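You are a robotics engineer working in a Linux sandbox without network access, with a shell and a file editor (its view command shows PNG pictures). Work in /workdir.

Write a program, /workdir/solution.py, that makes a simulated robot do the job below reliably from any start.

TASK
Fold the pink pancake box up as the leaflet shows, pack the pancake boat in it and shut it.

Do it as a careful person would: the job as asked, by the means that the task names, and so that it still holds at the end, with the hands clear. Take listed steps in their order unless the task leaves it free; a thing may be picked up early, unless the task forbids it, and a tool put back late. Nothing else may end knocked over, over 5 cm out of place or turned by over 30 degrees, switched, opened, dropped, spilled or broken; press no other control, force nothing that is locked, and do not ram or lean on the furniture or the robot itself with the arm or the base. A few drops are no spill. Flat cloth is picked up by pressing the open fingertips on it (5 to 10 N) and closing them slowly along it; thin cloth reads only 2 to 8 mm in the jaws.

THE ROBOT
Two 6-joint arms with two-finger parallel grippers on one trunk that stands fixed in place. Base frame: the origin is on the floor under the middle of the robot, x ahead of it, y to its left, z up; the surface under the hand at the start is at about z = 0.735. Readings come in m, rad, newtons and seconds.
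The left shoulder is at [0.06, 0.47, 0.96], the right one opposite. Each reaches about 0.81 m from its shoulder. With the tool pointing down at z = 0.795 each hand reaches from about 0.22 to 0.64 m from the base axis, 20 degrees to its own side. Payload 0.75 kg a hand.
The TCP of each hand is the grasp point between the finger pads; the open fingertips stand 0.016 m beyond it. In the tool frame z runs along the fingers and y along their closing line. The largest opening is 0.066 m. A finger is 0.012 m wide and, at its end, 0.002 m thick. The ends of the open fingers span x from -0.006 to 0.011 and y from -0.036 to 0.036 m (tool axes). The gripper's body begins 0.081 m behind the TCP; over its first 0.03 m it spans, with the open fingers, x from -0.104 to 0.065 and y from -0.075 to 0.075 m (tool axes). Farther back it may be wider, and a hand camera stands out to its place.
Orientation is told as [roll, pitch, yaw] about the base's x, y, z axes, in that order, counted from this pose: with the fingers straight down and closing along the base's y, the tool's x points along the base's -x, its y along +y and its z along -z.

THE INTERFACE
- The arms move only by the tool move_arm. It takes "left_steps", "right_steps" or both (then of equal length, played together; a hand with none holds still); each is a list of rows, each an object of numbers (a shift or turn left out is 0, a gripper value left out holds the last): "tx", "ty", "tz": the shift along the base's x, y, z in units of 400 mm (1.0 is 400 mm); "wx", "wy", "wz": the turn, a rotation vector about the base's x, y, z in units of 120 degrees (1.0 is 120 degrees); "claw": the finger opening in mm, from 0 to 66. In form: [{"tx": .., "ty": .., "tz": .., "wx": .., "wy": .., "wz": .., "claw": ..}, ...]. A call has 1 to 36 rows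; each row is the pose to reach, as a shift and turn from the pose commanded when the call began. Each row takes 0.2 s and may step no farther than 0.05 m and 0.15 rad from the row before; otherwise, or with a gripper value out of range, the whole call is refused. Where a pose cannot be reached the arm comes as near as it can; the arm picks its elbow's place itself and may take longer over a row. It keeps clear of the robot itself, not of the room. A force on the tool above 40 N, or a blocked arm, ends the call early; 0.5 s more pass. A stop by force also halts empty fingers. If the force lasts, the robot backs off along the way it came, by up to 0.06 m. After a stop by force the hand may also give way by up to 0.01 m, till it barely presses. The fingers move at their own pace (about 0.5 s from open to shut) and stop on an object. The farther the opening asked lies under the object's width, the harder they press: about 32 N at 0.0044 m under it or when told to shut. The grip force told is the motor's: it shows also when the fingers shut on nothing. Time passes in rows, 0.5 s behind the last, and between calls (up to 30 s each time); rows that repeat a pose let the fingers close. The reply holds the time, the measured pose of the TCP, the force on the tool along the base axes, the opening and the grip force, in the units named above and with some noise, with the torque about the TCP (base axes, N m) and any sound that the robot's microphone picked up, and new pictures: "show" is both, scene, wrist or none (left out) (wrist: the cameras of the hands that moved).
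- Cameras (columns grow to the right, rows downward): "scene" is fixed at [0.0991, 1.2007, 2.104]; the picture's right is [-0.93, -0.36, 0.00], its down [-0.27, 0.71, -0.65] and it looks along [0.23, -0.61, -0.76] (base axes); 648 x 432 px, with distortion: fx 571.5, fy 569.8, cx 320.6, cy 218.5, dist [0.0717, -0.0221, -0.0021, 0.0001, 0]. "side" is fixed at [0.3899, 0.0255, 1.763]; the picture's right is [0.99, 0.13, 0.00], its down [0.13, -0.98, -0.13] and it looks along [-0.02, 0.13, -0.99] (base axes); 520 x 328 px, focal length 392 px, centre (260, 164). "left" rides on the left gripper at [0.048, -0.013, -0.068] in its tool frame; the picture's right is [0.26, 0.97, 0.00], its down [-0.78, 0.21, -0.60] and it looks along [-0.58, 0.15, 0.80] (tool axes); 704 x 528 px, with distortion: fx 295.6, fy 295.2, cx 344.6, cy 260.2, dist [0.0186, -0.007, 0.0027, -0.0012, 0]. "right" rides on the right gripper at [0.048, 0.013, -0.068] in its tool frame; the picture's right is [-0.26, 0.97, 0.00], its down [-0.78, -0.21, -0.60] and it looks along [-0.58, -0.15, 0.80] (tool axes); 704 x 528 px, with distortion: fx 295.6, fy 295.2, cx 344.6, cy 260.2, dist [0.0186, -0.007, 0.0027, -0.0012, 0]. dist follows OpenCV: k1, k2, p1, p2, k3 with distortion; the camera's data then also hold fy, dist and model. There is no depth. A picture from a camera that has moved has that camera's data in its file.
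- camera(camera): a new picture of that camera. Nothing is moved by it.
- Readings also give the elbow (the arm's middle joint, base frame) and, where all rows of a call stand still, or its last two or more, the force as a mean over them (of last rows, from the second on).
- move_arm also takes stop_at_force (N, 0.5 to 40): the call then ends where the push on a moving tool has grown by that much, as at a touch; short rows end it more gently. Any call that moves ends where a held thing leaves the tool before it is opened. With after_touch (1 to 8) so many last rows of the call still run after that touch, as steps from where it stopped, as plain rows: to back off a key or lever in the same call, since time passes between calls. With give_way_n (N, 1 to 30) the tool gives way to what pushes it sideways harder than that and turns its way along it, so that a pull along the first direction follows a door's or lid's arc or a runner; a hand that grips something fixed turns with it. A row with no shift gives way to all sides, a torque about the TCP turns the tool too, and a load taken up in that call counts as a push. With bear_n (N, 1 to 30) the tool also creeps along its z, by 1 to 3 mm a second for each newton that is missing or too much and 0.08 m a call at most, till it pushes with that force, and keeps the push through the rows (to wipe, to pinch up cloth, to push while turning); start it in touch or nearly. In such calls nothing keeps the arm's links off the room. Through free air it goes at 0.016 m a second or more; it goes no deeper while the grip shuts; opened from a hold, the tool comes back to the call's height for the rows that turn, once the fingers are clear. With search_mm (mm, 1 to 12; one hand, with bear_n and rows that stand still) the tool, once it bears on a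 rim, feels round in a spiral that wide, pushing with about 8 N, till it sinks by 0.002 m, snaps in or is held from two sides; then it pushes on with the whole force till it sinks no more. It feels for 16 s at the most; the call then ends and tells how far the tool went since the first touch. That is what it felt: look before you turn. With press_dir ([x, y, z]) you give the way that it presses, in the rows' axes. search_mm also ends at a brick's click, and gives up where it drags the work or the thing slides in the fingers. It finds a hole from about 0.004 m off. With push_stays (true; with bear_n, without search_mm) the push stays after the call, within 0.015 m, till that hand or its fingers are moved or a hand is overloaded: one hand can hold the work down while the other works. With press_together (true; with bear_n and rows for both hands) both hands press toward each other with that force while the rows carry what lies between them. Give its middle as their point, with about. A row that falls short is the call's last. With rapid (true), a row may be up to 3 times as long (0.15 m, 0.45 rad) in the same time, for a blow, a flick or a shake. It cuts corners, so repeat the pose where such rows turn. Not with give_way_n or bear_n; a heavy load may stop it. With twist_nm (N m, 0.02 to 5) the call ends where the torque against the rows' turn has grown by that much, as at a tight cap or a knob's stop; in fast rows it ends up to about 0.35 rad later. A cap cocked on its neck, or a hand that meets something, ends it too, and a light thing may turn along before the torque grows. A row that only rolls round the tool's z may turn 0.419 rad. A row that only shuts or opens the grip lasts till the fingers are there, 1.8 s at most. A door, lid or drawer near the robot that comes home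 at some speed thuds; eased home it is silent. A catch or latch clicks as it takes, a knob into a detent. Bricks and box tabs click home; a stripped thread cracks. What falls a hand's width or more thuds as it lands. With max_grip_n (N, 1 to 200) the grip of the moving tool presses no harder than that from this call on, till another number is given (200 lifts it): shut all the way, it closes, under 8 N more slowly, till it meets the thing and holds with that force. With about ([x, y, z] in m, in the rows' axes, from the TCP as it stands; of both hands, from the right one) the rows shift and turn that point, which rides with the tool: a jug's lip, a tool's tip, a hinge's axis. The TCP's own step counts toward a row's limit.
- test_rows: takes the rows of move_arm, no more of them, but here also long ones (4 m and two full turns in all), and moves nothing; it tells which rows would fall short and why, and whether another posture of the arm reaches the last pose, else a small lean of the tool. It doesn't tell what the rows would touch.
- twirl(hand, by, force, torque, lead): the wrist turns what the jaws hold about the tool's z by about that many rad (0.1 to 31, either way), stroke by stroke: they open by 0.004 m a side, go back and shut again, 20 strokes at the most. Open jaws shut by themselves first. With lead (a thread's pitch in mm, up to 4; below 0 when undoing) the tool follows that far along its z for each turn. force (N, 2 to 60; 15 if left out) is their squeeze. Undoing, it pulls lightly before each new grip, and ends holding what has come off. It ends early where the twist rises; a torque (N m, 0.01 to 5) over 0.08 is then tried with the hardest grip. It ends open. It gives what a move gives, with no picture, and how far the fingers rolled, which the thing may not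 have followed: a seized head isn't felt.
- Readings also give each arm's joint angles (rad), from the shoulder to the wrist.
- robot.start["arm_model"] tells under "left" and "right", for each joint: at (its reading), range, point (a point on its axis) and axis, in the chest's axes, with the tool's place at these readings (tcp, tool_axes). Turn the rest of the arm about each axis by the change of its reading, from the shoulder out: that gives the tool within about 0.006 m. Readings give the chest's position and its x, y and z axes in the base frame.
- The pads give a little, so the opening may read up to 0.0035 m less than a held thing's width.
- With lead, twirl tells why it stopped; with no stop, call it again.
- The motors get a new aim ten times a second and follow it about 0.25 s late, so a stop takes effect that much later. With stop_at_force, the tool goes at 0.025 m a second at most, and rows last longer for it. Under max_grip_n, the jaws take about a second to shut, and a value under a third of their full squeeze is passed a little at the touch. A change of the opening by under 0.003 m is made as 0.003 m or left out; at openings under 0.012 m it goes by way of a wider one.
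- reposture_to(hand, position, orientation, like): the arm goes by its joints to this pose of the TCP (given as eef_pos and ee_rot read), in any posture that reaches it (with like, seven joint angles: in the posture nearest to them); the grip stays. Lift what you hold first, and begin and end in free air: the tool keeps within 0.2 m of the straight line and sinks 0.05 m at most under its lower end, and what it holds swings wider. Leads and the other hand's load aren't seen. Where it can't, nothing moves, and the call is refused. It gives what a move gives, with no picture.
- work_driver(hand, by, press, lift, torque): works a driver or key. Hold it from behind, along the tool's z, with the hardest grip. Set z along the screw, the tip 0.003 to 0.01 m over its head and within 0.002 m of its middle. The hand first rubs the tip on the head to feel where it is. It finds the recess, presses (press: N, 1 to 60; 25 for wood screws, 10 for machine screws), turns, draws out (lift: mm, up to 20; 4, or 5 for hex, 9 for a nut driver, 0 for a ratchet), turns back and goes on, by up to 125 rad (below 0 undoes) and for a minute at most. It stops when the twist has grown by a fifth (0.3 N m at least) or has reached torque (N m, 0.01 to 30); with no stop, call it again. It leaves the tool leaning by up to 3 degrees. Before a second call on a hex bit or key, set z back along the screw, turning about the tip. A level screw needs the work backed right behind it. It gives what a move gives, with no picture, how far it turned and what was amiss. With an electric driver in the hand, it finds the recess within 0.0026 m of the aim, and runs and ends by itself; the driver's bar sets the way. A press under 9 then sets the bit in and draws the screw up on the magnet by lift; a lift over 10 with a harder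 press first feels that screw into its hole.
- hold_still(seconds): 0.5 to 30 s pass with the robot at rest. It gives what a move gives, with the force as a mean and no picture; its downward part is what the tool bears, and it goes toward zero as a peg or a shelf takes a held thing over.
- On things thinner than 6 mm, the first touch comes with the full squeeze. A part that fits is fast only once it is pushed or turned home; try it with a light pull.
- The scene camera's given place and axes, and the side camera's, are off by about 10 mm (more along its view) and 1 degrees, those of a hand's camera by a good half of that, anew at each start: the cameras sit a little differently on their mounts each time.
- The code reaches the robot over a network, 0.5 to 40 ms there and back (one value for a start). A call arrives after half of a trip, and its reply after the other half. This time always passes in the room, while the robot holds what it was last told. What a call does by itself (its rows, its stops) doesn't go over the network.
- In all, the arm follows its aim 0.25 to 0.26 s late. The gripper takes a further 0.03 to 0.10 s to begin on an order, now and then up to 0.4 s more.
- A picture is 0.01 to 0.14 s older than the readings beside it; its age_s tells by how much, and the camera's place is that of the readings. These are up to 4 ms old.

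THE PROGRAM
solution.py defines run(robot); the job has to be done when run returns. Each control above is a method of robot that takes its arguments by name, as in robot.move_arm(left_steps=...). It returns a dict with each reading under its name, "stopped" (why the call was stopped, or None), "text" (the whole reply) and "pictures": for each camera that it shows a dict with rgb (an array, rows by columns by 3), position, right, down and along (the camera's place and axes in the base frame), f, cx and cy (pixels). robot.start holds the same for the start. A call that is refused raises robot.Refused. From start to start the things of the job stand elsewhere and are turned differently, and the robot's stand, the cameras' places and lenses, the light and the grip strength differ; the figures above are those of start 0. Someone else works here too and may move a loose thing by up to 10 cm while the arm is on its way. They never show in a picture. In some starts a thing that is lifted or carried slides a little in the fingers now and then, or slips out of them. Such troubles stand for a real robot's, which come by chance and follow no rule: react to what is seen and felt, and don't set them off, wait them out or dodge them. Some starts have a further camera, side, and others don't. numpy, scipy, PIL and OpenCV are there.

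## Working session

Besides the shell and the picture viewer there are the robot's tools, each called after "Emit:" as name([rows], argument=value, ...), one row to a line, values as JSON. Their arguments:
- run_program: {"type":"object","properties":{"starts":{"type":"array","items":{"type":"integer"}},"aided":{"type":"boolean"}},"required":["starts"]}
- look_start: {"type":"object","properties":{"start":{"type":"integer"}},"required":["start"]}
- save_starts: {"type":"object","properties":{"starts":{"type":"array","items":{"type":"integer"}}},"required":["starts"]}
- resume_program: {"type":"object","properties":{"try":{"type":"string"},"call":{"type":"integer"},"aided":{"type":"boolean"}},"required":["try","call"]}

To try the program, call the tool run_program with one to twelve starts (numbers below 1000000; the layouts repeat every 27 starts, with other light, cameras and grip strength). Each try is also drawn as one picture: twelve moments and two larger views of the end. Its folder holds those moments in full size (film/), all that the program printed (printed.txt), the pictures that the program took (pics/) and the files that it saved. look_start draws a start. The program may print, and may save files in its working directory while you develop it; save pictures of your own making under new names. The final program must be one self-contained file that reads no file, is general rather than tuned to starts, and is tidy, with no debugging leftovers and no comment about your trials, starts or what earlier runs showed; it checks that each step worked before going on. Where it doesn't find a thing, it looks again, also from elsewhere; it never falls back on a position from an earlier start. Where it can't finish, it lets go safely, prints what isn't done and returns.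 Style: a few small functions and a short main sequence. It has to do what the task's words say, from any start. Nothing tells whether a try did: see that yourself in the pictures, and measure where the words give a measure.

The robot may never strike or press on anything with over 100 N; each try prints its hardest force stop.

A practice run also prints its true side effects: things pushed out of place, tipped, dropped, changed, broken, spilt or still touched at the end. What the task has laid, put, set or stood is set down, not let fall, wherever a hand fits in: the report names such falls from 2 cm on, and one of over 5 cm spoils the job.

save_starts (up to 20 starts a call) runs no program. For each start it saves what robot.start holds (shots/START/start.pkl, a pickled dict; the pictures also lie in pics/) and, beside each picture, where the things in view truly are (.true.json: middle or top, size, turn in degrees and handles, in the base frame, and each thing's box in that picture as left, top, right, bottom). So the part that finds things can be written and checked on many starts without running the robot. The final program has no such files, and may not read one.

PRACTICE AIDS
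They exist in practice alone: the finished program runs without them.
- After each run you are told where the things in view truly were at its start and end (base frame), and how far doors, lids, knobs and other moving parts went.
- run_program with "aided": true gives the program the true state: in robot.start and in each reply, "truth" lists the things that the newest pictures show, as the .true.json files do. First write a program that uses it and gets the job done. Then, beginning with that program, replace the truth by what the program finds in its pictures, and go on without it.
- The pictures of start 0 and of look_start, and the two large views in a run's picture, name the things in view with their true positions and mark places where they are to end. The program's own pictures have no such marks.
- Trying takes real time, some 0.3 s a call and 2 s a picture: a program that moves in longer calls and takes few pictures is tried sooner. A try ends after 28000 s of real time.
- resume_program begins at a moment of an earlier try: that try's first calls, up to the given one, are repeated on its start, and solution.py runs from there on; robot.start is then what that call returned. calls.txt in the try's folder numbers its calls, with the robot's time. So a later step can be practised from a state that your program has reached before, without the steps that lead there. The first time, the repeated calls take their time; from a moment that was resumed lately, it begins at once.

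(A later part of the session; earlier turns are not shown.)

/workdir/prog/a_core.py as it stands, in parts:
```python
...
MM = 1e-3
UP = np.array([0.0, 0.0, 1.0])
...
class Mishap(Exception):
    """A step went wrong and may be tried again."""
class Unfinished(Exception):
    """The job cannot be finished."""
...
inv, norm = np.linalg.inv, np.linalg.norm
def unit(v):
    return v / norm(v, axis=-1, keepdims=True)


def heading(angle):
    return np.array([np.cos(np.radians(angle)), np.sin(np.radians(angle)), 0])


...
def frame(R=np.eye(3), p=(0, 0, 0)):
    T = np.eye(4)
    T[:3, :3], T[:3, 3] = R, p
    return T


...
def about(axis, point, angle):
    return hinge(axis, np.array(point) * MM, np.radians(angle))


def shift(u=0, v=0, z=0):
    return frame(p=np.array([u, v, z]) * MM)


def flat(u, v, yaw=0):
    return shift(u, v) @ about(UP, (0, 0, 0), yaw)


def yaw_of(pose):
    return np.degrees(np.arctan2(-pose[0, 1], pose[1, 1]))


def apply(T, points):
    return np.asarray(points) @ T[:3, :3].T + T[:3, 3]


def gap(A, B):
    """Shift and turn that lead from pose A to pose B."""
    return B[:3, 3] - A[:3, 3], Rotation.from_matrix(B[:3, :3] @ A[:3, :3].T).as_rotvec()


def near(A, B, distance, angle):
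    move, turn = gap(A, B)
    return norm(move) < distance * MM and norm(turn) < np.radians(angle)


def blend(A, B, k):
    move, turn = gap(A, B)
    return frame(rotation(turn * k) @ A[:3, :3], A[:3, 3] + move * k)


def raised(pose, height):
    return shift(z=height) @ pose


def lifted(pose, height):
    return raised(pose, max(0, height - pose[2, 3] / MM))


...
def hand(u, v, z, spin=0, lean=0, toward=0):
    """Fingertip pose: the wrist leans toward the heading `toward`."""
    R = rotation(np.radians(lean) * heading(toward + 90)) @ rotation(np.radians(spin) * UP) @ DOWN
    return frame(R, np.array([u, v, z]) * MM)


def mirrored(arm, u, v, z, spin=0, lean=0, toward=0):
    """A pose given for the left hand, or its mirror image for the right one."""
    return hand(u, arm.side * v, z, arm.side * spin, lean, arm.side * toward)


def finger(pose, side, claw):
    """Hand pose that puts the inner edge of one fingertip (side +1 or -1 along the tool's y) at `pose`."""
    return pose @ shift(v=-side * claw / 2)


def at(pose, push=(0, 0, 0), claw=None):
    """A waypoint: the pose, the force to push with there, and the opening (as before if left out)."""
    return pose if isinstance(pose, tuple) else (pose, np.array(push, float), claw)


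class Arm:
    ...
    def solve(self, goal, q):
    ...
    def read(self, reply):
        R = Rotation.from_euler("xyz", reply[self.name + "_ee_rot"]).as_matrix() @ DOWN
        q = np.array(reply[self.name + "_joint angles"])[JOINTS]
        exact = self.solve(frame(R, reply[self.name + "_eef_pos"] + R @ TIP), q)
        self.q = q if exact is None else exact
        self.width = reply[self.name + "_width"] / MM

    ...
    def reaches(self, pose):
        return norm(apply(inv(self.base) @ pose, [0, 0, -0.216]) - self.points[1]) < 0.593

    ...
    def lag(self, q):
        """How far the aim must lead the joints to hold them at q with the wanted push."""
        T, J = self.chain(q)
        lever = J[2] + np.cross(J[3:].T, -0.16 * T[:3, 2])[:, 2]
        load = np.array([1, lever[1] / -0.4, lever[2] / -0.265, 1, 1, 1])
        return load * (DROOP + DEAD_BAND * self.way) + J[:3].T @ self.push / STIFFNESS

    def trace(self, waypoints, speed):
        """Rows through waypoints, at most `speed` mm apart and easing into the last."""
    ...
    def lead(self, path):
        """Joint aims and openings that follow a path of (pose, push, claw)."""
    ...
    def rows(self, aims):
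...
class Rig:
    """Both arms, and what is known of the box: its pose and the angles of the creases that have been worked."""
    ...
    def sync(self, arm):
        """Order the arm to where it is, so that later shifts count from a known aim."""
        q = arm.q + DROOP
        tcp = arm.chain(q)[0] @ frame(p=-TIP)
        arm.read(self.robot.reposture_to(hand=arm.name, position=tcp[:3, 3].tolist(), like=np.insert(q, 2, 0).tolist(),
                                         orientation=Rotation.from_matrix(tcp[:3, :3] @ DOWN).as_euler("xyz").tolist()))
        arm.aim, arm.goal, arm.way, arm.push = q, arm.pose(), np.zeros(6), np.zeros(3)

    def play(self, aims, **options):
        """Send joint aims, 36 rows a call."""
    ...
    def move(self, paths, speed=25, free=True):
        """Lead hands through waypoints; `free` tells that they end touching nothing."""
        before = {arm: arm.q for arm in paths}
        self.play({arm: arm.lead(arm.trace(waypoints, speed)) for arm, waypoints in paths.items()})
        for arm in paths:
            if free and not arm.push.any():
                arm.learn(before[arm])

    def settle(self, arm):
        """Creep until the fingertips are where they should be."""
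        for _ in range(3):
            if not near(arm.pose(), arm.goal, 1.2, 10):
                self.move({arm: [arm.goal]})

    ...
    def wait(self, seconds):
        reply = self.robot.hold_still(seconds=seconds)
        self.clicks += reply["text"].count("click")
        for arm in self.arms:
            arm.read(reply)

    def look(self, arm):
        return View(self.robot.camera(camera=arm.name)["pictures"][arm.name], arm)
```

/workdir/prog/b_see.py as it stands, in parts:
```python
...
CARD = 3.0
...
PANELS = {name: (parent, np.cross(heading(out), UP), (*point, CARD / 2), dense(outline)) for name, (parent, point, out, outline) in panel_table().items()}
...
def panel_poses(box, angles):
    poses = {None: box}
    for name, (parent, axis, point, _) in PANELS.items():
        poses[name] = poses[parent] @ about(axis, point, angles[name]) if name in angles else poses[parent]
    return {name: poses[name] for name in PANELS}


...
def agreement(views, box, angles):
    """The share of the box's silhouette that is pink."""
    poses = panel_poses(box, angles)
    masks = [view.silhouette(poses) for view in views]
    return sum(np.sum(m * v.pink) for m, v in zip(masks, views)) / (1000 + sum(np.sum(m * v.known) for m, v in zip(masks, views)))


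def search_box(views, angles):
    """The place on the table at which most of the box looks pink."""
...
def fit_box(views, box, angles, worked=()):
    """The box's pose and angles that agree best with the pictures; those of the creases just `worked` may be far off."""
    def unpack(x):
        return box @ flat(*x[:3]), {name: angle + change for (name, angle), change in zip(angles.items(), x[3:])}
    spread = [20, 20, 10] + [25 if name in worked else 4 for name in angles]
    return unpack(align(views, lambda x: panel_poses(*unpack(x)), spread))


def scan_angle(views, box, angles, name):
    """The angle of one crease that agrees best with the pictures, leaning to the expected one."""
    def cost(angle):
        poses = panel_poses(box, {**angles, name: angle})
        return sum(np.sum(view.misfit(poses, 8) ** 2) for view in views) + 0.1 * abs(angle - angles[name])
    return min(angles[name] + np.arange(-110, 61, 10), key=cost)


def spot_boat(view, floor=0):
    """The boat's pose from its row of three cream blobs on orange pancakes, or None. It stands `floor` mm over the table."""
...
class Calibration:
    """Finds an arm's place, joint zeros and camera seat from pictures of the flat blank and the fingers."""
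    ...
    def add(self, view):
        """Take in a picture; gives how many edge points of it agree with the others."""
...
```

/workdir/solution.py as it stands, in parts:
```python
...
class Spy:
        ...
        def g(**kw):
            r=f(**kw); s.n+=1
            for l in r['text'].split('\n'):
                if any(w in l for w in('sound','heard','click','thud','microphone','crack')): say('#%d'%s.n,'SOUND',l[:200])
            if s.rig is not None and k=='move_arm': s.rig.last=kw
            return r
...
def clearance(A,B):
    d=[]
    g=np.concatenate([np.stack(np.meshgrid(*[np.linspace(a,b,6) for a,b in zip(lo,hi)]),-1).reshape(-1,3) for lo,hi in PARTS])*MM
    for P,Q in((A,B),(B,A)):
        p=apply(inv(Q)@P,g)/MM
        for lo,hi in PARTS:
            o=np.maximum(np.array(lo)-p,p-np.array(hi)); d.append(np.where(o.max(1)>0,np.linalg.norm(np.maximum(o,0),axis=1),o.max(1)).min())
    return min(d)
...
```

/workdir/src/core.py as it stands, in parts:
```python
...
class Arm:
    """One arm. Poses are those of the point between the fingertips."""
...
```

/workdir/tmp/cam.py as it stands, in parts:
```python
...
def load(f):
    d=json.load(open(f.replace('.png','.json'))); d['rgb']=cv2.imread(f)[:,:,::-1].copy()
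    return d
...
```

View /workdir/tmp/a.png

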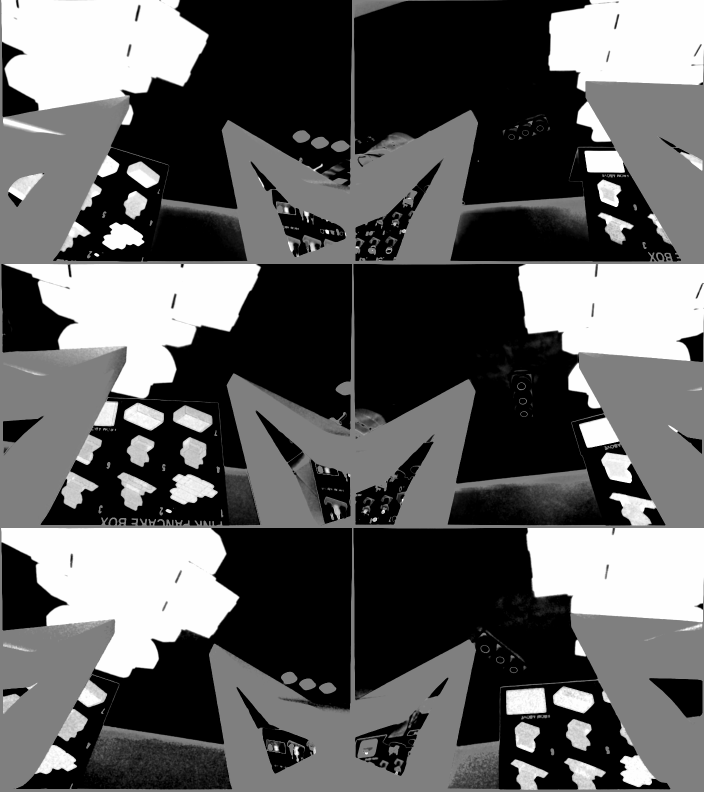

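```bash
cd /workdir/prog && sed -i '/arm.claw = arm.width$/d' a_core.py && python3 - <<'E'
s=open('b_see.py').read()
s=s.replace("/ (1000 + sum(np.sum(m * v.known) for m, v in zip(masks, views)))","/ max(10000, sum(np.sum(m * v.known) for m, v in zip(masks, views)))")
open('b_see.py','w').write(s)
E
cat > c_move.py <<'E'

# ---------------------------------------------------------------- getting about

def route(arm, pose, claw, height=85):
    """Waypoints over the walls to a pose; the hand turns at that end of the way which is farther out."""
    A, B = lifted(arm.goal, height), lifted(pose, height)
    spot = max(A, B, key=lambda T: arm.side * T[1, 3])[:3, 3]
    turns = [A, B] if near(A, B, 2000, 125) else [A, mirrored(arm, 0, 0, 0, 0, 20, 90), B]
    return [A] + [frame(T[:3, :3], spot) for T in turns] + [at(B, claw=claw), pose]


def travel(rig, arm, pose, claw, height=85):
    """Go to a pose given in the box's frame."""
    rig.move({arm: route(arm, rig.box @ pose, claw, height)})
    rig.settle(arm)


def placed(rig, waypoints):
    return [(rig.box @ pose, rig.box[:3, :3] @ push, claw) for pose, push, claw in map(at, waypoints)]


def work(rig, arm, waypoints, speed):
    """Work on the card with one hand while the other, if it holds the card, braces against its pushes."""
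    path, other = arm.trace(placed(rig, waypoints), speed), rig.other(arm)
    aims = {arm: arm.lead(path)}
    if other.push[2] < -5:
        aims[other] = other.lead([(other.goal, np.r_[-0.7 * push[:2], other.push[2]], other.claw) for _, push, _ in path])
    rig.play(aims)


def both(rig, waypoints, speed):
    """Lead the hands along mirrored ways, so that their pushes on the box cancel."""
    rig.move({arm: placed(rig, waypoints(arm)) for arm in rig.arms}, speed, free=False)


def hold(rig, arm, pose, force=16, claw=0):
    """Pin the card to the table."""
    travel(rig, arm, raised(pose, 6), claw)
    rig.move({arm: placed(rig, [pose, at(pose, -force * UP)])}, 4)


def check_pinch(arm):
    if not 1 < arm.width < 15:
        raise Mishap(f"the {arm.name} hand missed the card")


def pinch(rig, arm, pose, claw, height=85):
    """Slide the open fingers over the card's edge and shut them on its faces."""
    travel(rig, arm, pose @ shift(z=-45), claw, height)
    work(rig, arm, [pose], 10)
    rig.grip(arm, 0)
    check_pinch(arm)


def let_go(rig, arm, claw=36, back=50):
    """Stop pushing, open, and draw the fingers back along themselves."""
    rig.move({arm: [arm.goal, at(arm.goal, claw=claw), arm.goal, arm.goal @ shift(z=-back)]}, 12, free=False)


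def leave(rig, arm, height=85):
    rig.move({arm: [arm.goal, lifted(arm.goal, height)]}, free=False)


# ---------------------------------------------------------------- keeping track of the box

LOOKOUT = (-15, 150, 150, -90, 20, 90)
CALIBRATION_VIEWS = [(20, 120, 150, 0, 20, 130), (0, 130, 90, -60, 25, 90), (20, 110, 110, -110, 10, 60), (-30, 150, 60, -40, 35, 100),
                     (30, 120, 100, 10, 35, 60), (-20, 110, 130, -20, 25, 170), (60, 120, 110, -140, 30, 110), (10, 110, 70, -70, 0, 0)]


def beside(box, arm, view):
    """A pose for looking, as near the box as the arm gets with ease."""
    x, y = box[:2, 3] / MM
    return flat(np.clip(x, 300, 360), arm.side * np.clip(arm.side * y, -45, 230)) @ mirrored(arm, *view)


def free_arms(rig):
    return [arm for arm in rig.arms if not arm.push.any()]


def find_box(rig):
    """Search the table for the box, from where the hands are and then from other places."""
    for y in (None, 0, 200, -150):
        if y is not None:
            rig.move({arm: route(arm, beside(flat(320, y), arm, (0, 150, 250, -45, 15, 110)), 66, 250) for arm in free_arms(rig)})
        views = [rig.look(arm) for arm in free_arms(rig)]
        box, angles = fit_box(views, search_box(views, rig.angles), rig.angles)
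        if agreement(views, box, angles) > 0.8:
            rig.box = box
            return
    raise Unfinished("the box is not to be seen")


def inspect(rig, expected=()):
    """Look at the box with the free hands and measure its pose and folds; `expected` holds the angles just worked for."""
    for _ in range(2):
        rig.move({arm: route(arm, beside(rig.box, arm, LOOKOUT), 66) for arm in free_arms(rig)})
        views = [rig.look(arm) for arm in free_arms(rig)]
        box, angles = fit_box(views, rig.box, {**rig.angles, **dict(expected)}, expected)
        for name in expected:
            angles[name] = scan_angle(views, box, {**angles, name: expected[name]}, name)
        box, angles = fit_box(views, box, angles, expected)
        if agreement(views, box, angles) > 0.8:
            rig.box, rig.angles = box, angles
            return
        find_box(rig)
    raise Unfinished("the box does not look as it should")


def calibrate(rig):
    """Tie both arms to the flat blank; gives how many pictures agreed, for the arm with fewer."""
    fits, counts = [Calibration(arm, rig.box) for arm in rig.arms], []
    rig.move({arm: route(arm, beside(rig.box, arm, CALIBRATION_VIEWS[0]), 66, 150) for arm in rig.arms})
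    for view in CALIBRATION_VIEWS:
        rig.move({arm: [beside(rig.box, arm, view)] for arm in rig.arms})
        counts.append([fit.add(rig.look(fit.arm)) for fit in fits])
    as_read = [inv(arm.base) @ rig.box for arm in rig.arms]
    rig.box = flat(*np.mean([[*T[:2, 3] / MM, yaw_of(T)] for T in as_read], 0))
    for arm, T in zip(rig.arms, as_read):
        arm.base = rig.box @ inv(T)
        arm.goal = arm.pose()
    return np.sum(np.array(counts) > 30, 0).min()


def drag(rig, goal):
    """Press a fingertip of each hand on the flat card and slide it to a place."""
    def touch(arm, box, spot):
        x, y, _ = box[:3, 3] / MM + box[:3, :3] @ (spot[0], arm.side * spot[1], 0)
        return mirrored(arm, x, arm.side * y, 4, 0, 28, np.interp(x, [320, 450], [90, 125]))
    ways = {}
    for arm in rig.arms:
        for spot in ((0, 125), (40, 125), (-40, 125), (0, 195), (-35, 195), (40, 70), (-35, 70)):
            way = [touch(arm, blend(rig.box, goal, k), spot) for k in np.linspace(0, 1, 8)]
            if all(arm.reaches(lifted(pose, 85)) and pose[0, 3] > 0.25 for pose in way):
                ways.setdefault(arm, way)
    if not ways:
        raise Unfinished("the box is out of reach")
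    rig.move({arm: route(arm, raised(way[0], 6), 0) for arm, way in ways.items()})
    press, paths = -6 * UP, {}
    for arm, way in ways.items():
        pull = press + 2.7 * unit(gap(way[0], way[-1])[0])
        paths[arm] = [way[0], at(way[0], press), *(at(pose, pull) for pose in way), at(way[-1], press), way[-1], raised(way[-1], 4)]
    rig.move(paths, 8, free=False)


def slide(rig, goal):
    for _ in range(7):
        if near(rig.box, goal, 6, 2):
            return
        drag(rig, goal)
        inspect(rig)
    raise Unfinished("the blank does not slide to where both hands reach it")

E
cat > d_fold.py <<'E'

# ---------------------------------------------------------------- folding the tray

class Crease:
    """A level crease through (u, v); its flap reaches `length` toward the heading `out`. Stiffness is in N m / rad."""

    def __init__(self, u, v, out, length, stiffness, spin=0):
        self.point, self.out, self.length, self.stiffness, self.spin = np.array([u, v, 1.0]), out, length, stiffness, spin

    def along(self, angle):
        return heading(self.out) * np.cos(np.radians(angle)) + UP * np.sin(np.radians(angle))

    def spring(self, radius, angle):
        """The force that holds the flap at this angle."""
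        return self.stiffness / MM * min(np.radians(angle), 0.42 * np.radians(angle) + 0.1) / radius * self.along(angle + 90)

    def pad(self, radius, angle, lean, claw):
        """Pose with the tip of the outer finger on the flap."""
        pose = hand(*(self.point + radius * self.along(angle)), self.spin, lean, self.out)
        return finger(pose, np.sign(pose[:3, 1] @ self.along(0)), claw)


def prise(rig, arm, crease):
    """Bear on a flat flap's cut edge with one fingertip and lift it until the crease takes a set."""
    def edge(off, angle):
        return crease.pad(crease.length + off, angle, 5, 50)

    def bear(angle):
        return at(edge(-1, angle), -8 * crease.along(angle) + min(1.5, angle / 12) * crease.along(angle + 90))
    travel(rig, arm, raised(edge(5, 0), 6), 50)
    touch = [at(raised(edge(5, 0), -1), -3 * UP), at(raised(edge(-1, 0), -1), -2 * UP - 3 * crease.along(0))]
    work(rig, arm, touch + [bear(a) for a in range(0, 43, 3)] + [bear(42)] * 5, 2)
    work(rig, arm, [edge(1, 42), edge(9, 37)], 4)


def overfold(rig, arm, crease, top, claw, lean):
    """Reach under a raised flap and hold it laid over, so that it springs back to upright."""
    def under(radius, angle):
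        return crease.pad(radius, angle, lean + angle / 12, claw)
    reach, radius = crease.length, crease.length - 11
    travel(rig, arm, under(reach + 11, 20), claw)
    arc = [at(under(radius, a), crease.spring(radius, a)) for a in (*range(20, top, 12), top)]
    work(rig, arm, [under(reach + 6, 5), under(reach - 5, 6), *arc], 6)
    rig.wait(8)
    work(rig, arm, [under(radius, a) for a in range(top - 15, 60, -15)] + [under(reach + 20, 65)], 10)


def fold_back_ear(rig, arm):
    other, ear = rig.other(arm), Crease(82, 95 * arm.side, 90 * arm.side, 54.5, 0.06)
    hold(rig, other, finger(hand(82, -68 * arm.side, 3.3), arm.side, 56), claw=56)
    if rig.angles.get(arm.name + " back ear", 0) < 12:
        prise(rig, arm, ear)
    overfold(rig, arm, ear, 166, 50, 25)
    leave(rig, other)


def bend_back(rig, arm):
    """Take the back wall by its standing ear and crease it, so that it stays off the table."""
    def grip(angle):
        return about([0, -1, 0], [59, 0, 1.5], angle) @ mirrored(arm, 89, 95, 36.5, 0, 28, 0)
    other, wall = rig.other(arm), Crease(59, 0, 0, 58, 0.5)
    hold(rig, other, mirrored(other, -10, 30, 4, 0, 30, 90))
    travel(rig, arm, shift(v=-7 * arm.side) @ grip(0), 50)
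    work(rig, arm, [at(grip(0), claw=20)], 4)
    rig.grip(arm, 0)
    check_pinch(arm)
    work(rig, arm, [at(grip(a), 0.6 * norm(wall.spring(46, a + 12)) * wall.along(a + 140)) for a in range(9, 73, 9)], 5)
    rig.wait(6)
    work(rig, arm, [grip(a) for a in (60, 50, 40)], 6)
    let_go(rig, arm, 30, 45)
    leave(rig, other)


def hold_floor(rig, arm):
    hold(rig, arm, mirrored(arm, 14, 20, 4, 0, 30, 90), 22)


def lift_front(rig, arm):
    """Rock the blank on its back crease, slip a finger under the front wall and bend that up."""
    other, back, front = rig.other(arm), Crease(59, -20 * arm.side, 0, 58, 0.5), Crease(-59, 76 * arm.side, 180, 58, 0.5)

    def rocker(angle):
        return hand(*(back.point + 48 * back.along(angle) + 2.5 * UP), 0, 30, 90 * other.side)

    def wedge(angle, out=0):
        return shift(v=out * arm.side) @ finger(hand(*(front.point + 46 * front.along(angle)), 0, 48, 90 * arm.side), arm.side, 64)
    rest = rig.angles["back"]
    travel(rig, arm, wedge(4, 90), 64)
    travel(rig, other, rocker(rest + 18), 0)
    work(rig, other, [rocker(rest - 9)], 4)
    work(rig, arm, [wedge(4)], 10)
    work(rig, other, [rocker(rest + 15)], 5)
    hold_floor(rig, other)
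    work(rig, arm, [at(wedge(a), front.spring(46, a)) for a in range(5, 46, 5)], 4)
    rig.wait(3)
    work(rig, arm, [wedge(30), wedge(15), wedge(15, 90)], 10)


def fold_front(rig, arm):
    if rig.angles.get("front", 0) < 12:
        lift_front(rig, arm)
    else:
        hold_floor(rig, rig.other(arm))
    overfold(rig, arm, Crease(-59, 50 * arm.side, 180, 57.8, 0.5, -90 * arm.side), 160, 64, 10)
    leave(rig, rig.other(arm))


def fold_front_ear(rig, arm):
    """Hold the front wall leaning out, lead its ear round with one finger and squeeze it against the wall."""
    def peg(angle, claw):
        u, v, _ = (-59, 95, 0) + 32 * heading(90 - angle)
        return at(about([0, 1, 0], [-59, 0, 1.5], -7) @ mirrored(arm, u - claw / 2, v - 4, 34, -90, np.interp(angle, [-60, 90], [10, 28]), 90), claw=claw)
    other = rig.other(arm)
    grip = mirrored(other, -59, 52, 32, -90, 28, 90)
    pinch(rig, other, grip, 36)
    work(rig, other, [at(about([0, 1, 0], [-59, 0, 1.5], -8) @ grip, -10 * UP)], 3)
    inspect(rig, {"front": 82})
    travel(rig, arm, peg(-95, 0)[0], 0)
    work(rig, arm, [peg(a, np.clip(a + 30, 0, 48)) for a in range(-80, 121, 20)], 6)
    work(rig, arm, [peg(135, 30), peg(150, 20), peg(165, 10)], 3)
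    rig.wait(7)
    work(rig, arm, [peg(150, 24), peg(120, 44), peg(95, 50), peg(65, 50)], 8)
    leave(rig, arm)
    let_go(rig, other)


def hold_back(rig, arm):
    """Take the back wall by its ear, stand it up and bear down on it."""
    def grip(angle):
        return about([0, -1, 0], [59, 0, 1.5], angle - 90) @ mirrored(arm, 19, 95, 31.5, -180, 38, 180)
    rest = rig.angles["back"]
    travel(rig, arm, shift(v=-5 * arm.side) @ grip(rest), 50, 95)
    work(rig, arm, [at(grip(rest), claw=20)], 4)
    rig.grip(arm, 0)
    check_pinch(arm)
    work(rig, arm, [at(grip(a), -np.interp(a, [30, 60, 90], [4, 13, 17]) * UP) for a in np.linspace(rest, 90, 9)], 4)


def upright(arm, v, z, lean=0, claw=0):
    """Waypoint for the side wall with the inner fingertip at (v, z); the hand leans away from the lid."""
    pose = about([0, 1, 0], [-25, 0, z], -14) @ mirrored(arm, -25, v, z, 0, lean, 90)
    return at(finger(pose, -arm.side, claw), claw=claw)


def hold_side(rig, arm):
    """Pinch a finished side wall and bear down on it."""
    pose = upright(arm, 95, 25)[0]
    pinch(rig, arm, pose, 30, 70)
    work(rig, arm, [at(pose, -15 * UP)], 3)


def lift_side(rig, arm):
    """Prise up the flap's end, reach under it and bend the whole flap off the table."""
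    side = Crease(-10, 98.2 * arm.side, 90 * arm.side, 120, 0.13)
    prise(rig, arm, Crease(-10, 160 * arm.side, 90 * arm.side, 58.5, 0.06))
    arc = [at(side.pad(np.interp(a, [0, 60], [110, 92]), a, 35, 50), side.spring(100, a)) for a in range(8, 65, 8)]
    work(rig, arm, [side.pad(135, 8, 30, 50), side.pad(128, 2, 30, 50), side.pad(110, 2, 30, 50), *arc], 6)
    rig.wait(3)
    work(rig, arm, [side.pad(95, 45, 35, 50), side.pad(100, 25, 35, 50), side.pad(150, 20, 35, 50)], 10)


ROLL = [(175, 66, 50, 66), (150, 78, 55, 66), (125, 90, 55, 66), (98, 95, 55, 66), (75, 97, 55, 66), (58, 88, 50, 66),
        (50, 72, 38, 63.5), (48, 60, 26, 58), (54, 48, 12, 47), (61, 38, 3, 39), (66, 27, 0, 34), (68, 20, 0, 32), (71, 14, 0, 29)]


def roll_side(rig, arm):
    """Stand the outer wall up, roll the inner wall down over the ears and ease its tabs into the slots."""
    travel(rig, arm, upright(arm, 215, 66, 50, 66)[0], 66)
    work(rig, arm, [upright(arm, *step) for step in ROLL], 5)
    work(rig, arm, [upright(arm, 82, 14, 0, 18), upright(arm, 88, 14, 0, 12)], 3)
    rig.grip(arm, 0)
    work(rig, arm, [at(upright(arm, 94, 14)[0], -4 * UP)], 2)
    rig.grip(arm, 0, max_grip_n=7)
    rig.wait(1)
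    rig.grip(arm, 14, max_grip_n=200)
    let_go(rig, arm, 24, 58)


def press_tabs(rig, arm):
    top = upright(arm, 92.5, 61)[0]
    travel(rig, arm, raised(top, 7), 0, 70)
    work(rig, arm, [at(top, -15 * UP)], 2)
    work(rig, arm, [top, raised(top, 15)], 5)


def side_angles(arm, wall, rim, lining):
    return {arm.name + " wall": wall, arm.name + " rim": rim, arm.name + " lining": lining}


def fold_side(rig, arm):
    other = rig.other(arm)
    if rig.angles.get(other.name + " wall", 0) > 75:
        hold_side(rig, other)
    else:
        hold_back(rig, other)
    inspect(rig, {"back": 90})
    if rig.angles.get(arm.name + " wall", 0) < 15:
        lift_side(rig, arm)
        inspect(rig, side_angles(arm, 25, 4, 14))
    if min(rig.angles[arm.name + " wall"] - 15, rig.angles["back"] - 80) < 0:
        raise Mishap(f"the {arm.name} flap or the back wall is not raised")
    clicks = rig.clicks
    roll_side(rig, arm)
    press_tabs(rig, arm)
    if rig.clicks == clicks:
        raise Mishap(f"the {arm.name} tabs did not click")
    let_go(rig, other, 30)
    rig.angles.update({"front": 90, arm.name + " front ear": 90, arm.name + " back ear": 90})

E
cat > e_lid.py <<'E'

# ---------------------------------------------------------------- the boat

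PARK = flat(480, -260, 90)
GRIP_HEIGHT = 10


def find_boat(rig, arm):
    for x, y in ((400, -200), (400, -330), (380, -70), (300, -250)):
        rig.move({arm: route(arm, hand(x, y, 260, 0, 10, 220), 66, 260)})
        boat = spot_boat(rig.look(arm))
        if boat is not None:
            return boat
    raise Unfinished("the boat is not to be seen")


def grip_on(arm, boat):
    """The hand's pose on the boat, in the boat's frame: it leans along the boat as far as the arm's reach needs."""
    for lean in (0, 12, -12, 22, -22, 30, -30):
        grip = hand(0, 0, GRIP_HEIGHT, 0, lean, 0)
        if arm.reaches(raised(boat @ grip, 50)):
            return grip
    raise Unfinished("the boat is out of reach")


def take_boat(rig, arm, boat):
    """Look at the boat from close by and grip it lightly across its middle; gives its pose and the grip."""
    for _ in range(4):
        grip = grip_on(arm, boat)
        rig.move({arm: route(arm, boat @ shift(-25, 0, 50) @ grip, 66, 60)})
        seen = spot_boat(rig.look(arm))
        seen = find_boat(rig, arm) if seen is None else min(seen, seen @ flat(0, 0, 180), key=lambda T: norm(gap(T, boat)[1]))
        steady, boat = near(seen, boat, 12, 6), seen
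        if steady:
            rig.move({arm: [raised(boat @ grip, 38)]})
            rig.settle(arm)
            rig.move({arm: [boat @ grip]}, 8)
            rig.settle(arm)
            rig.grip(arm, 0, max_grip_n=5)
            rig.wait(1)
            check_boat(arm)
            return boat, grip
    raise Mishap("the boat does not stay where it was seen")


def check_boat(arm):
    if not 42 < arm.width < 58:
        raise Mishap("the boat is not in the hand")


def carry(rig, arm, boat, grip, places):
    """Lead the boat through places and set it down at the last; if the way is blocked, bring it back."""
    try:
        rig.move({arm: [place @ grip for place in places[:-1]]}, 15)
        rig.settle(arm)
        check_boat(arm)
        rig.move({arm: [places[-1] @ grip]}, 5)
    except Mishap:
        if 42 < arm.width < 58:
            height = arm.goal[2, 3] / MM
            rig.move({arm: [lifted(places[1] @ grip, height), lifted(boat @ grip, height), boat @ grip]}, 10)
        raise
    rig.settle(arm)
    rig.grip(arm, 58, max_grip_n=200)


def park_boat(rig, arm):
    """Set the boat aside, so that the blank has room."""
    for _ in range(4):
        boat = find_boat(rig, arm)
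        if near(boat, PARK, 20, 25):
            return
        try:
            boat, grip = take_boat(rig, arm, boat)
            carry(rig, arm, boat, grip, [raised(boat, 15), raised(blend(boat, PARK, 0.5), 15), raised(PARK, 15), PARK])
            leave(rig, arm)
        except Mishap as mishap:
            recover(rig, mishap)
    raise Unfinished("the boat is in the blank's way")


def pack(rig, arm):
    """Carry the boat in from the side, leaning away from the lid, and check that it stands in the box."""
    def over(u, v, z):
        return rig.box @ hand(u, v, z, 90, 12, 180) @ inv(hand(0, 0, GRIP_HEIGHT))
    boat, grip = take_boat(rig, arm, find_boat(rig, arm))
    way = [raised(boat, 15), over(-10, -265, 32), over(-10, -210, 32), over(-5, -200, 88), over(3, -3, 88), over(13, -3, 60), over(13, -3, 18.5)]
    carry(rig, arm, boat, grip, way)
    rig.move({arm: [over(13, -3, 45) @ grip, over(0, -30, 100) @ grip]}, 12)
    seen = spot_boat(rig.look(arm), CARD)
    rig.move({arm: [over(-30, -150, 120) @ grip]})
    if seen is None or norm(gap(seen, rig.box)[0]) > 30 * MM:
        raise Mishap("the boat is not in the box")


# ---------------------------------------------------------------- the lid

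def lid_frame(angle):
    """Turns what is given for the upright lid to where it is when shut by `angle`."""
    return about([0, -1, 0], [59, 0, 59.6], angle)


def tuck_frame(lid, angle):
    return lid_frame(lid) @ about([0, -1, 0], [59, 0, 174.3], angle)


def set_lid_back(rig, arm):
    """Bend the lid back, so that the hand has room over the box."""
    def touch(angle):
        return mirrored(arm, *(lid_frame(angle) @ shift(52, 50, 163))[:3, 3] / MM, 0, 28, 170)
    hold_side(rig, rig.other(arm))
    travel(rig, arm, touch(12), 0, 150)
    work(rig, arm, [touch(-10), touch(-25), at(touch(-45), [2, 0, -1])], 6)
    rig.wait(5)
    work(rig, arm, [touch(-15), touch(12)], 10)
    let_go(rig, rig.other(arm), 30)


def tuck_wings(rig, _):
    """Pinch both wings, swing them in and lower the lid until the side walls hold them."""
    def grip(arm, angle, lid):
        return lid_frame(lid) @ about(arm.side * UP, [59, 86.9 * arm.side, 0], angle) @ mirrored(arm, 59, 114, 139, -90, 12, 90)

    def first(arm):
        return grip(arm, rig.angles.get(arm.name + " wing", 0), rig.angles["lid"])

    def away(arm):
        pose = grip(arm, 91, 55)
        return [at(pose, claw=14), pose] + [shift(v=v * arm.side) @ pose @ shift(z=-30) for v in (12, 70)]
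    for arm in rig.arms:
        travel(rig, arm, first(arm) @ shift(z=-30), 60, 170)
    both(rig, lambda arm: [first(arm), at(first(arm), claw=0), first(arm), first(arm)], 10)
    for arm in rig.arms:
        check_pinch(arm)
    both(rig, lambda arm: [at(grip(arm, np.interp(k, [0, 6], [rig.angles.get(arm.name + " wing", 0), 91]), np.interp(k, [0, 4], [rig.angles["lid"], 0])), -4 * UP) for k in range(7)], 8)
    both(rig, lambda arm: [at(grip(arm, 91, a), -4 * UP) for a in range(5, 56, 5)], 6)
    rig.wait(4)
    both(rig, away, 10)


def crease_tuck(rig, arm):
    """Pinch the tuck flap from the side and bend it over."""
    def grip(lid, angle):
        return tuck_frame(lid, angle) @ mirrored(arm, 59, 70, 200, 90, 90, 90)
    lid, tuck = rig.angles["lid"], rig.angles.get("tuck", 0)
    rig.move({arm: placed(rig, [mirrored(arm, -40, 180, 150, 20, 10, 90), at(grip(lid, tuck) @ shift(z=-45), claw=50)])})
    rig.settle(arm)
    work(rig, arm, [grip(lid, tuck)], 10)
    rig.grip(arm, 0)
    check_pinch(arm)
    work(rig, arm, [grip(np.interp(k, [0, 3], [lid, 42]), np.interp(k, [0, 6], [tuck, 88])) for k in range(7)], 8)
    rig.wait(6)
    work(rig, arm, [grip(42, 70), grip(42, 52)], 8)
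    let_go(rig, arm, 16, 45)
    rig.move({arm: placed(rig, [mirrored(arm, -30, 160, 190, -20, 30, 90)])})


def astride(arm, lid, tuck, on_tuck, on_lid, force=0):
    """Waypoint with one fingertip on the outside of the tuck flap and one on the lid, so far from their crease."""
    tips = [(tuck_frame(lid, tuck) @ shift(60.5, 20 * arm.side, 174.3 + on_tuck))[:3, 3], (lid_frame(lid) @ shift(60.5, 20 * arm.side, 174.3 - on_lid))[:3, 3]]
    y, middle = unit(tips[1] - tips[0]), (tips[0] + tips[1]) / 2
    x = np.cross(y, heading(90 * arm.side))
    z = -np.sign(x[2]) * x * np.cos(np.radians(25)) - heading(90 * arm.side) * np.sin(np.radians(25))
    y = y * -np.sign(np.cross(y, z)[2])
    return at(frame(np.transpose([np.cross(y, z), y, z]), middle), -force * UP, min(66, norm(tips[1] - tips[0]) / MM - 3))


def lower_lid(rig, arm):
    """Take lid and tuck flap between the fingers, lower the flap behind the front wall and press the lid home."""
    def press(lid, force):
        spot = (lid_frame(lid) @ shift(61, 20 * arm.side, 146))[:3, 3]
        pose = frame(p=spot) @ about([0, 1, 0], [0, 0, 0], -8) @ mirrored(arm, 0, 0, 0, -90, 20, 90)
        return at(finger(pose, np.sign(pose[0, 1]), 60), -force * UP, 60)
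    lid = np.clip(rig.angles["lid"] + 3, 35, 55)
    above = raised(astride(arm, lid, 50, 38, 25)[0], 25)
    travel(rig, arm, above, 66, 190)
    work(rig, arm, [astride(arm, lid, 50, 38, 25), astride(arm, lid + 1, 70, 38, 28, 4), astride(arm, lid + 3, 85, 38, 30, 6)], 5)
    work(rig, arm, [astride(arm, lid + 4, 100, 38, 30, 6), astride(arm, lid + 5, 122, 36, 30, 6)], 4)
    work(rig, arm, [astride(arm, a, 122, 36, 30, 5) for a in np.linspace(lid + 10, 72, 4)], 8)
    work(rig, arm, [astride(arm, 73, 112, 30, 30, 4), astride(arm, 74, 104, 22, 28, 3), astride(arm, 75, 85, 18, 28, 3)], 5)
    work(rig, arm, [press(76, 3), press(90, 5), press(90, 12)], 4)
    rig.wait(10)
    leave(rig, arm, 120)


def shut(rig, arm):
    other = rig.other(arm)
    hold(rig, other, mirrored(other, 10, 94.5, 62, 0, 38, 90))
    inspect(rig)
    if rig.angles.get("tuck", 0) < 30:
        crease_tuck(rig, arm)
        inspect(rig, {"lid": 39, "tuck": 50})
    lower_lid(rig, arm)
    leave(rig, other, 120)

E
cat > f_main.py <<'E'

# ---------------------------------------------------------------- the job

FLAT_PLACE, TRAY_PLACE = flat(298, 0), flat(358, 0)


def recover(rig, reason):
    print("Letting go:", reason)
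    for arm in rig.arms:
        rig.grip(arm, arm.claw, max_grip_n=200)
        let_go(rig, arm, min(66, arm.width + 24))


def achieve(rig, step, arm, expected, slack=20):
    """Do a step until the pictures show each `expected` angle reached, but for `slack`."""
    for _ in range(3):
        try:
            step(rig, arm)
            smooth = True
        except Mishap as mishap:
            recover(rig, mishap)
            smooth = False
        inspect(rig, expected)
        if smooth and all(abs(rig.angles[name] - angle) < slack for name, angle in expected.items()):
            return
    raise Unfinished(f"{step.__name__.replace('_', ' ')} failed three times")


def lay_out(rig):
    """Find the blank, clear the boat away and bring the blank to where both hands reach all of it."""
    for arm in rig.arms:
        rig.sync(arm)
    find_box(rig)
    calibrate(rig)
    park_boat(rig, rig.right)
    for _ in range(3):
        inspect(rig)
        slide(rig, FLAT_PLACE)
        if calibrate(rig) == len(CALIBRATION_VIEWS):
            return inspect(rig)
    raise Unfinished("the pictures of the blank do not agree")


def fold_tray(rig):
    left, right = rig.arms
    for arm in right, left:
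        achieve(rig, fold_back_ear, arm, {arm.name + " back ear": 103})
    achieve(rig, bend_back, left, {"back": 30}, 10)
    slide(rig, TRAY_PLACE)
    achieve(rig, fold_front, right, {"front": 96, "left front ear": -45, "right front ear": -45}, 60)
    for arm in right, left:
        achieve(rig, fold_front_ear, arm, {arm.name + " front ear": 101})
    for arm in right, left:
        achieve(rig, fold_side, arm, side_angles(arm, 90, 90, 90), 60)


def fill(rig):
    achieve(rig, set_lid_back, rig.left, {"lid": -17}, 8)
    achieve(rig, pack, rig.right, {})


def close(rig):
    achieve(rig, tuck_wings, None, {"lid": 30, "left wing": 84, "right wing": 84})
    achieve(rig, shut, rig.left, {"lid": 90, "tuck": 90}, 12)


def run(robot):
    rig, stages = Rig(robot), [lay_out, fold_tray, fill, close]
    try:
        while stages:
            stages[0](rig)
            stages.pop(0)
        print("The boat is packed and the box is shut.")
    except (Mishap, Unfinished, robot.Refused) as reason:
        print("Not done:", ", ".join(stage.__name__.replace("_", " ") for stage in stages))
        recover(rig, reason)
E
cat a_core.py b_see.py c_move.py d_fold.py e_lid.py f_main.py > ../tmp/all.py; cd ../tmp; cat > t.py <<'E'
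import types
old={}; exec(''.join(open('/workdir/src/'+f).read() for f in ('core.py','vision.py','fold.py','lid.py')),old)
exec(open('/workdir/tmp/all.py').read())
arm=types.SimpleNamespace(side=1)
for lid,tuck,n,f in((42,50,38,25),(45,85,38,30),(47,120,36,30),(72,120,36,30),(75,85,18,28)):
    pose,claw=old['straddle'](np.array([59,20,174.3]),np.array([-np.sin(np.radians(tuck)),0,np.cos(np.radians(tuck))]),-UP,n,f,heading(90),25)
    P=lid_frame(lid)@pose; Q,_,c=astride(arm,lid,tuck,n,f)
    print((gap(P,Q)[0]/MM).round(1),np.degrees(gap(P,Q)[1]).round(1),round(claw,1),round(c,1))
E
python3 t.py
```

```text
[-0.  0.  0.] [ 0.  0. -0.] 58.6 55.6
[ 0.  0. -0.] [ 0. -0. -0.] 52.4 49.4
[0. 0. 0.] [ 0.  0. -0.] 36.0 33.0
[ 0.  0. -0.] [-0. -0. -0.] 36.0 33.0
[-0.  0. -0.] [ 0. -0. -0.] 36.6 33.6
```

```bash
cd /workdir/prog && sed -i 's|norm(tips\[1\] - tips\[0\]) / MM - 3))|norm(tips[1] - tips[0]) / MM))|' e_lid.py && cat > ../mk.sh <<'E'
#!/bin/sh
# mk.sh [extra dev files in prog/]
cd /workdir/prog; cat a_core.py b_see.py c_move.py d_fold.py e_lid.py f_main.py "$@" > ../solution.py; python3 -m py_compile ../solution.py
E
cat > ../tmp/dry.py <<'E'
"""Dry run with a fake robot: reach, limits, hand-hand, hand-stand, hand-box clearance. usage: dry.py starts..."""
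import sys,pickle,os,json,glob,inspect as I
for f in 'a_core b_see c_move d_fold e_lid f_main'.split(): exec(compile(open(f'/workdir/prog/{f}.py').read(),f,'exec'))
PARTS=[((-38,-75,-125),(12,75,-90)),((-107,-21,-150),(-38,21,-105)),((12,-25,-110),(62,25,-75)),((-35,-30,-220),(25,30,-125)),((-25,-45,-90),(18,45,-55))]
G=np.concatenate([np.stack(np.meshgrid(*[np.linspace(a,b,5) for a,b in zip(lo,hi)]),-1).reshape(-1,3) for lo,hi in PARTS])*MM
def dist(p):
    d=[]
    for lo,hi in PARTS:
        o=np.maximum(np.array(lo)-p,p-np.array(hi)); d.append(np.where(o.max(1)>0,norm(np.maximum(o,0),axis=1),o.max(1)).min())
    return min(d)
def where(): return '/'.join([f.function for f in I.stack(0) if f.filename[1]=='_' and f.function not in('move','achieve','run','travel','work','settle')][:2][::-1])
warn={}; S={}
def play(self,aims,**o):
    n=max(len(a) for a in aims.values()); w=where(); S['rows']+=n+3
    pts=np.concatenate([apply(T,PANELS[k][3]) for k,T in panel_poses(self.box,self.angles).items()])
    def note(k,v,lim):
        if v<lim: warn[w,k]=min(warn.get((w,k),999),round(v))
    for i in range(n):
        for arm,a in aims.items():
            arm.aim=a[min(i,len(a)-1)][0]; arm.q=arm.aim-arm.lag(arm.aim)-arm.trim; c=a[min(i,len(a)-1)][1]
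            arm.width=c if c>0 else (48.5 if 'boat' in w or 'carry' in w else 1.8)
            P=arm.pose(); g=apply(P,G)/MM
            note(arm.name[0]+' stand',np.maximum(g[:,0]-172,g[:,2]-125).min(),3); note(arm.name[0]+' table',g[:,2].min(),8)
            note(arm.name[0]+' box',dist(apply(inv(P),pts)/MM),6)
            note(arm.name[0]+' reach',606-norm(apply(inv(arm.base)@P,[0,0,-.216])-arm.points[1])/MM,8)
        A,B=self.left.pose(),self.right.pose(); note('hands',min(dist(apply(inv(A)@B,G)/MM),dist(apply(inv(B)@A,G)/MM)),12)
    for arm,a in aims.items():
        r=arm.rows(a); P=np.array([[x[k] for k in('tx','ty','tz')] for x in r])*.4
        if len(P)>1 and norm(np.diff(P,axis=0),axis=1).max()>.05: note('LONG',0,1)
Rig.play=play; Rig.sync=lambda s,a:None; Rig.look=lambda s,a:None
def wait(s,t): S['rows']+=5*t
Rig.wait=wait
Calibration.add=lambda s,v:100
def find_box(rig): rig.box=S['box']
def fit_box(views,box,angles,worked=()): return box,dict(angles)
scan_angle=lambda v,b,a,n:a[n]; agreement=lambda *a:1
spot_boat=lambda v,floor=0:S['boat']
_carry,_drag,_press,_hb=carry,drag,press_tabs,hold_back
def carry(rig,arm,boat,grip,places): _carry(rig,arm,boat,grip,places); S['boat']=places[-1]
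def drag(rig,goal): _drag(rig,goal); rig.box=goal
def press_tabs(rig,arm): rig.angles.update(side_angles(arm,90,90,90)); _press(rig,arm); rig.clicks+=2
def hold_back(rig,arm): _hb(rig,arm); rig.angles['back']=90
class Fake: Refused=KeyboardInterrupt
for s in map(int,sys.argv[1:]):
    r=Fake(); r.start=pickle.load(open(f'/workdir/shots/{s}/start.pkl','rb'))
    T={x['name']:x for f in glob.glob(f'/workdir/shots/{s}/pics/*.true.json') for x in json.load(open(f))['things']}
    b,o=T['pink pancake box'],T['pancake boat']
    S.update(rows=0,box=flat(*np.array(b['centre'][:2])/MM,b['yaw']+90),boat=flat(*np.array(o['centre'][:2])/MM,o['yaw']%180)); warn.clear()
    if os.environ.get('LAY'):
        try: lay_out(Rig(r))
        except (Mishap,Unfinished) as e: print('FAIL',e)
    else: run(r)
    print(s,'%ds'%(S['rows']/5),'; '.join(f'{w} {k} {v}' for (w,k),v in warn.items()))
E
cd ..; python3 tmp/dry.py 10; LAY=1 python3 tmp/dry.py $(seq 0 26)
```

```text
The boat is packed and the box is shut.
10 800s lay_out/calibrate hands 5; park_boat/find_boat hands 2; lay_out/inspect hands -1; fold_back_ear/hold r box 3; fold_back_ear/prise r box -1; fold_back_ear/overfold r box 2; fold_back_ear/leave r box -15; bend_back/leave r table 4; fold_front/lift_front l box -9; hold_floor/hold l box -4; fold_front/overfold r stand -10; fold_front/overfold l box -11; fold_front/overfold hands -10; fold_front/leave l table -11; fold_front/leave l box -13; fold_tray/fold_front_ear hands 8; fold_side/hold_back l box 2; lift_side/prise l box 0; fold_side/lift_side l box 2; fold_side/roll_side l box -2; fold_side/roll_side r box -2; roll_side/grip r box 5; roll_side/let_go r box 5; fold_side/press_tabs r box 3; fold_side/press_tabs l box 2; fold_side/let_go l box -17; fold_side/let_go l stand -2;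 fold_side/hold_side r box 4; lift_side/prise r box 2; roll_side/grip l box 6; roll_side/let_go l box 5; fold_side/let_go r box -6; set_lid_back/hold_side r box 4; fill/set_lid_back r box 4; fill/set_lid_back l box -17; set_lid_back/let_go r box -6; tuck_wings/both l stand -7; tuck_wings/both r stand -7; shut/hold r box -1; shut/crease_tuck r box 5; shut/lower_lid r box 6; shut/lower_lid l box -17; lower_lid/leave l box -14
0 121s slide/drag r table 3; lay_out/calibrate hands 5; lay_out/inspect hands -1
1 116s slide/drag r table 7; lay_out/calibrate hands 5; lay_out/inspect hands -1
2 118s slide/drag r table -2; slide/drag r box 2; lay_out/calibrate hands 5; lay_out/inspect hands -1
3 116s slide/drag r table 4; slide/drag r box 6; lay_out/calibrate hands 5; lay_out/inspect hands -1
4 116s slide/drag r table 3; slide/drag r box 5; lay_out/calibrate hands 5; lay_out/inspect hands -1
FAIL the right hand cannot reach [0.396 0.13  0.004]
5 73s 
6 117s lay_out/calibrate hands 5; lay_out/inspect hands -1
7 111s lay_out/calibrate hands 5; park_boat/find_boat hands 2; lay_out/inspect hands -1
8 113s lay_out/calibrate hands 5; park_boat/find_boat hands 2; lay_out/inspect hands -1
9 118s lay_out/calibrate hands 5; lay_out/inspect hands -1
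10 111s lay_out/calibrate hands 5; park_boat/find_boat hands 2; lay_out/inspect hands -1
11 117s slide/drag r table 5; lay_out/calibrate hands 5; lay_out/inspect hands -1
12 116s lay_out/calibrate hands 5; lay_out/inspect hands -1
13 118s slide/drag r table 4; slide/drag r box 5; lay_out/calibrate hands 5; lay_out/inspect hands -1
14 89s lay_out/calibrate hands 5; park_boat/find_boat hands 2; lay_out/inspect hands -1
15 115s lay_out/calibrate hands 5; lay_out/inspect hands -1
16 112s lay_out/calibrate hands 5; park_boat/find_boat hands 2; lay_out/inspect hands -1
17 117s park_boat/find_boat hands 11; lay_out/calibrate hands 5; lay_out/inspect hands -1
18 120s slide/drag r table 7; lay_out/calibrate hands 5; lay_out/inspect hands -1
19 117s slide/drag r table 1; lay_out/calibrate hands 5; lay_out/inspect hands -1
20 113s lay_out/calibrate hands 5; lay_out/inspect hands -1
FAIL the right hand cannot reach [0.475 0.083 0.013]
21 68s 
22 112s lay_out/calibrate hands 5; lay_out/inspect hands -1
23 117s lay_out/calibrate hands 5; park_boat/find_boat hands 2; lay_out/inspect hands -1
24 115s lay_out/calibrate hands 5; lay_out/inspect hands -1
25 112s lay_out/calibrate hands 5; park_boat/find_boat hands 7; lay_out/inspect hands -1
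26 116s slide/drag r table 7; lay_out/calibrate hands 5; lay_out/inspect hands -1
```

```bash
cd /workdir && sed -i 's/^Calibration.add=/Arm.lag=lambda s,q:np.zeros(6); Arm.learn=lambda s,b:None\nCalibration.add=/' tmp/dry.py && sed -i 's/(20, 110, 110, -110, 10, 60)/(20, 122, 110, -110, 10, 60)/; s/(10, 110, 70, -70, 0, 0)/(10, 124, 70, -70, 0, 0)/' prog/c_move.py && python3 tmp/dry.py 10; LAY=1 python3 tmp/dry.py 2 5 21; cat > tmp/t.py <<'E'
import pickle
for f in 'a_core b_see'.split(): exec(open(f'/workdir/prog/{f}.py').read())
R=Arm('right',pickle.load(open('/workdir/shots/5/start.pkl','rb'))); print(np.degrees(R.limits).round().tolist(),R.points.round(3).tolist())
for p in (mirrored(R,396,-130,4,0,28,110),mirrored(R,396,-130,85,0,28,110),mirrored(R,475,-83,13,0,28,125)):
    q=R.solve(inv(R.base)@p,R.q); print(None if q is None else np.degrees(q).round(),norm(apply(inv(R.base)@p,[0,0,-.216])-R.points[1]))
E
python3 tmp/t.py
```

```text
The boat is packed and the box is shut.
10 799s fold_back_ear/hold r box 3; fold_back_ear/prise r box 3; fold_back_ear/overfold r box 3; fold_back_ear/leave r box 3; fold_front/lift_front l box -2; hold_floor/hold l box -2; fold_front/overfold r stand -2; fold_front/overfold l box -2; fold_front/overfold hands 3; fold_front/leave l box -2; fold_tray/fold_front_ear hands 8; fold_side/hold_back l box 3; lift_side/prise l box 3; fold_side/lift_side l box 3; fold_side/roll_side l box -5; fold_side/roll_side r box -5; roll_side/grip r box 5; roll_side/let_go r box 5; fold_side/press_tabs l box 3; fold_side/let_go l box 3; fold_side/let_go l stand -2; fill/set_lid_back l box -17; tuck_wings/both l stand 1; tuck_wings/both r stand 1; shut/hold r box 3; shut/crease_tuck r box 5; shut/lower_lid r box 5; shut/lower_lid l box -17; lower_lid/leave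 l box -15; shut/leave r box 5
2 117s 
FAIL the right hand cannot reach [0.396 0.13  0.004]
5 73s 
FAIL the right hand cannot reach [0.475 0.083 0.013]
21 67s 
[[-175.0, 175.0], [-104.0, 70.0], [2.0, 178.0], [-175.0, 175.0], [-105.0, 126.0], [-175.0, 175.0]] [[0.06, -0.47, 0.912], [0.06, -0.47, 0.96], [0.153, -0.29, 1.189], [0.243, -0.117, 1.233], [0.288, -0.031, 1.256], [0.287, -0.032, 1.151]]
[59. 69. 37.  7. 47. 55.] 0.5885014639587676
[59. 62. 36.  6. 55. 56.] 0.5899197193270727
[53. 69. 35.  2. 48. 52.] 0.590359109142948
```

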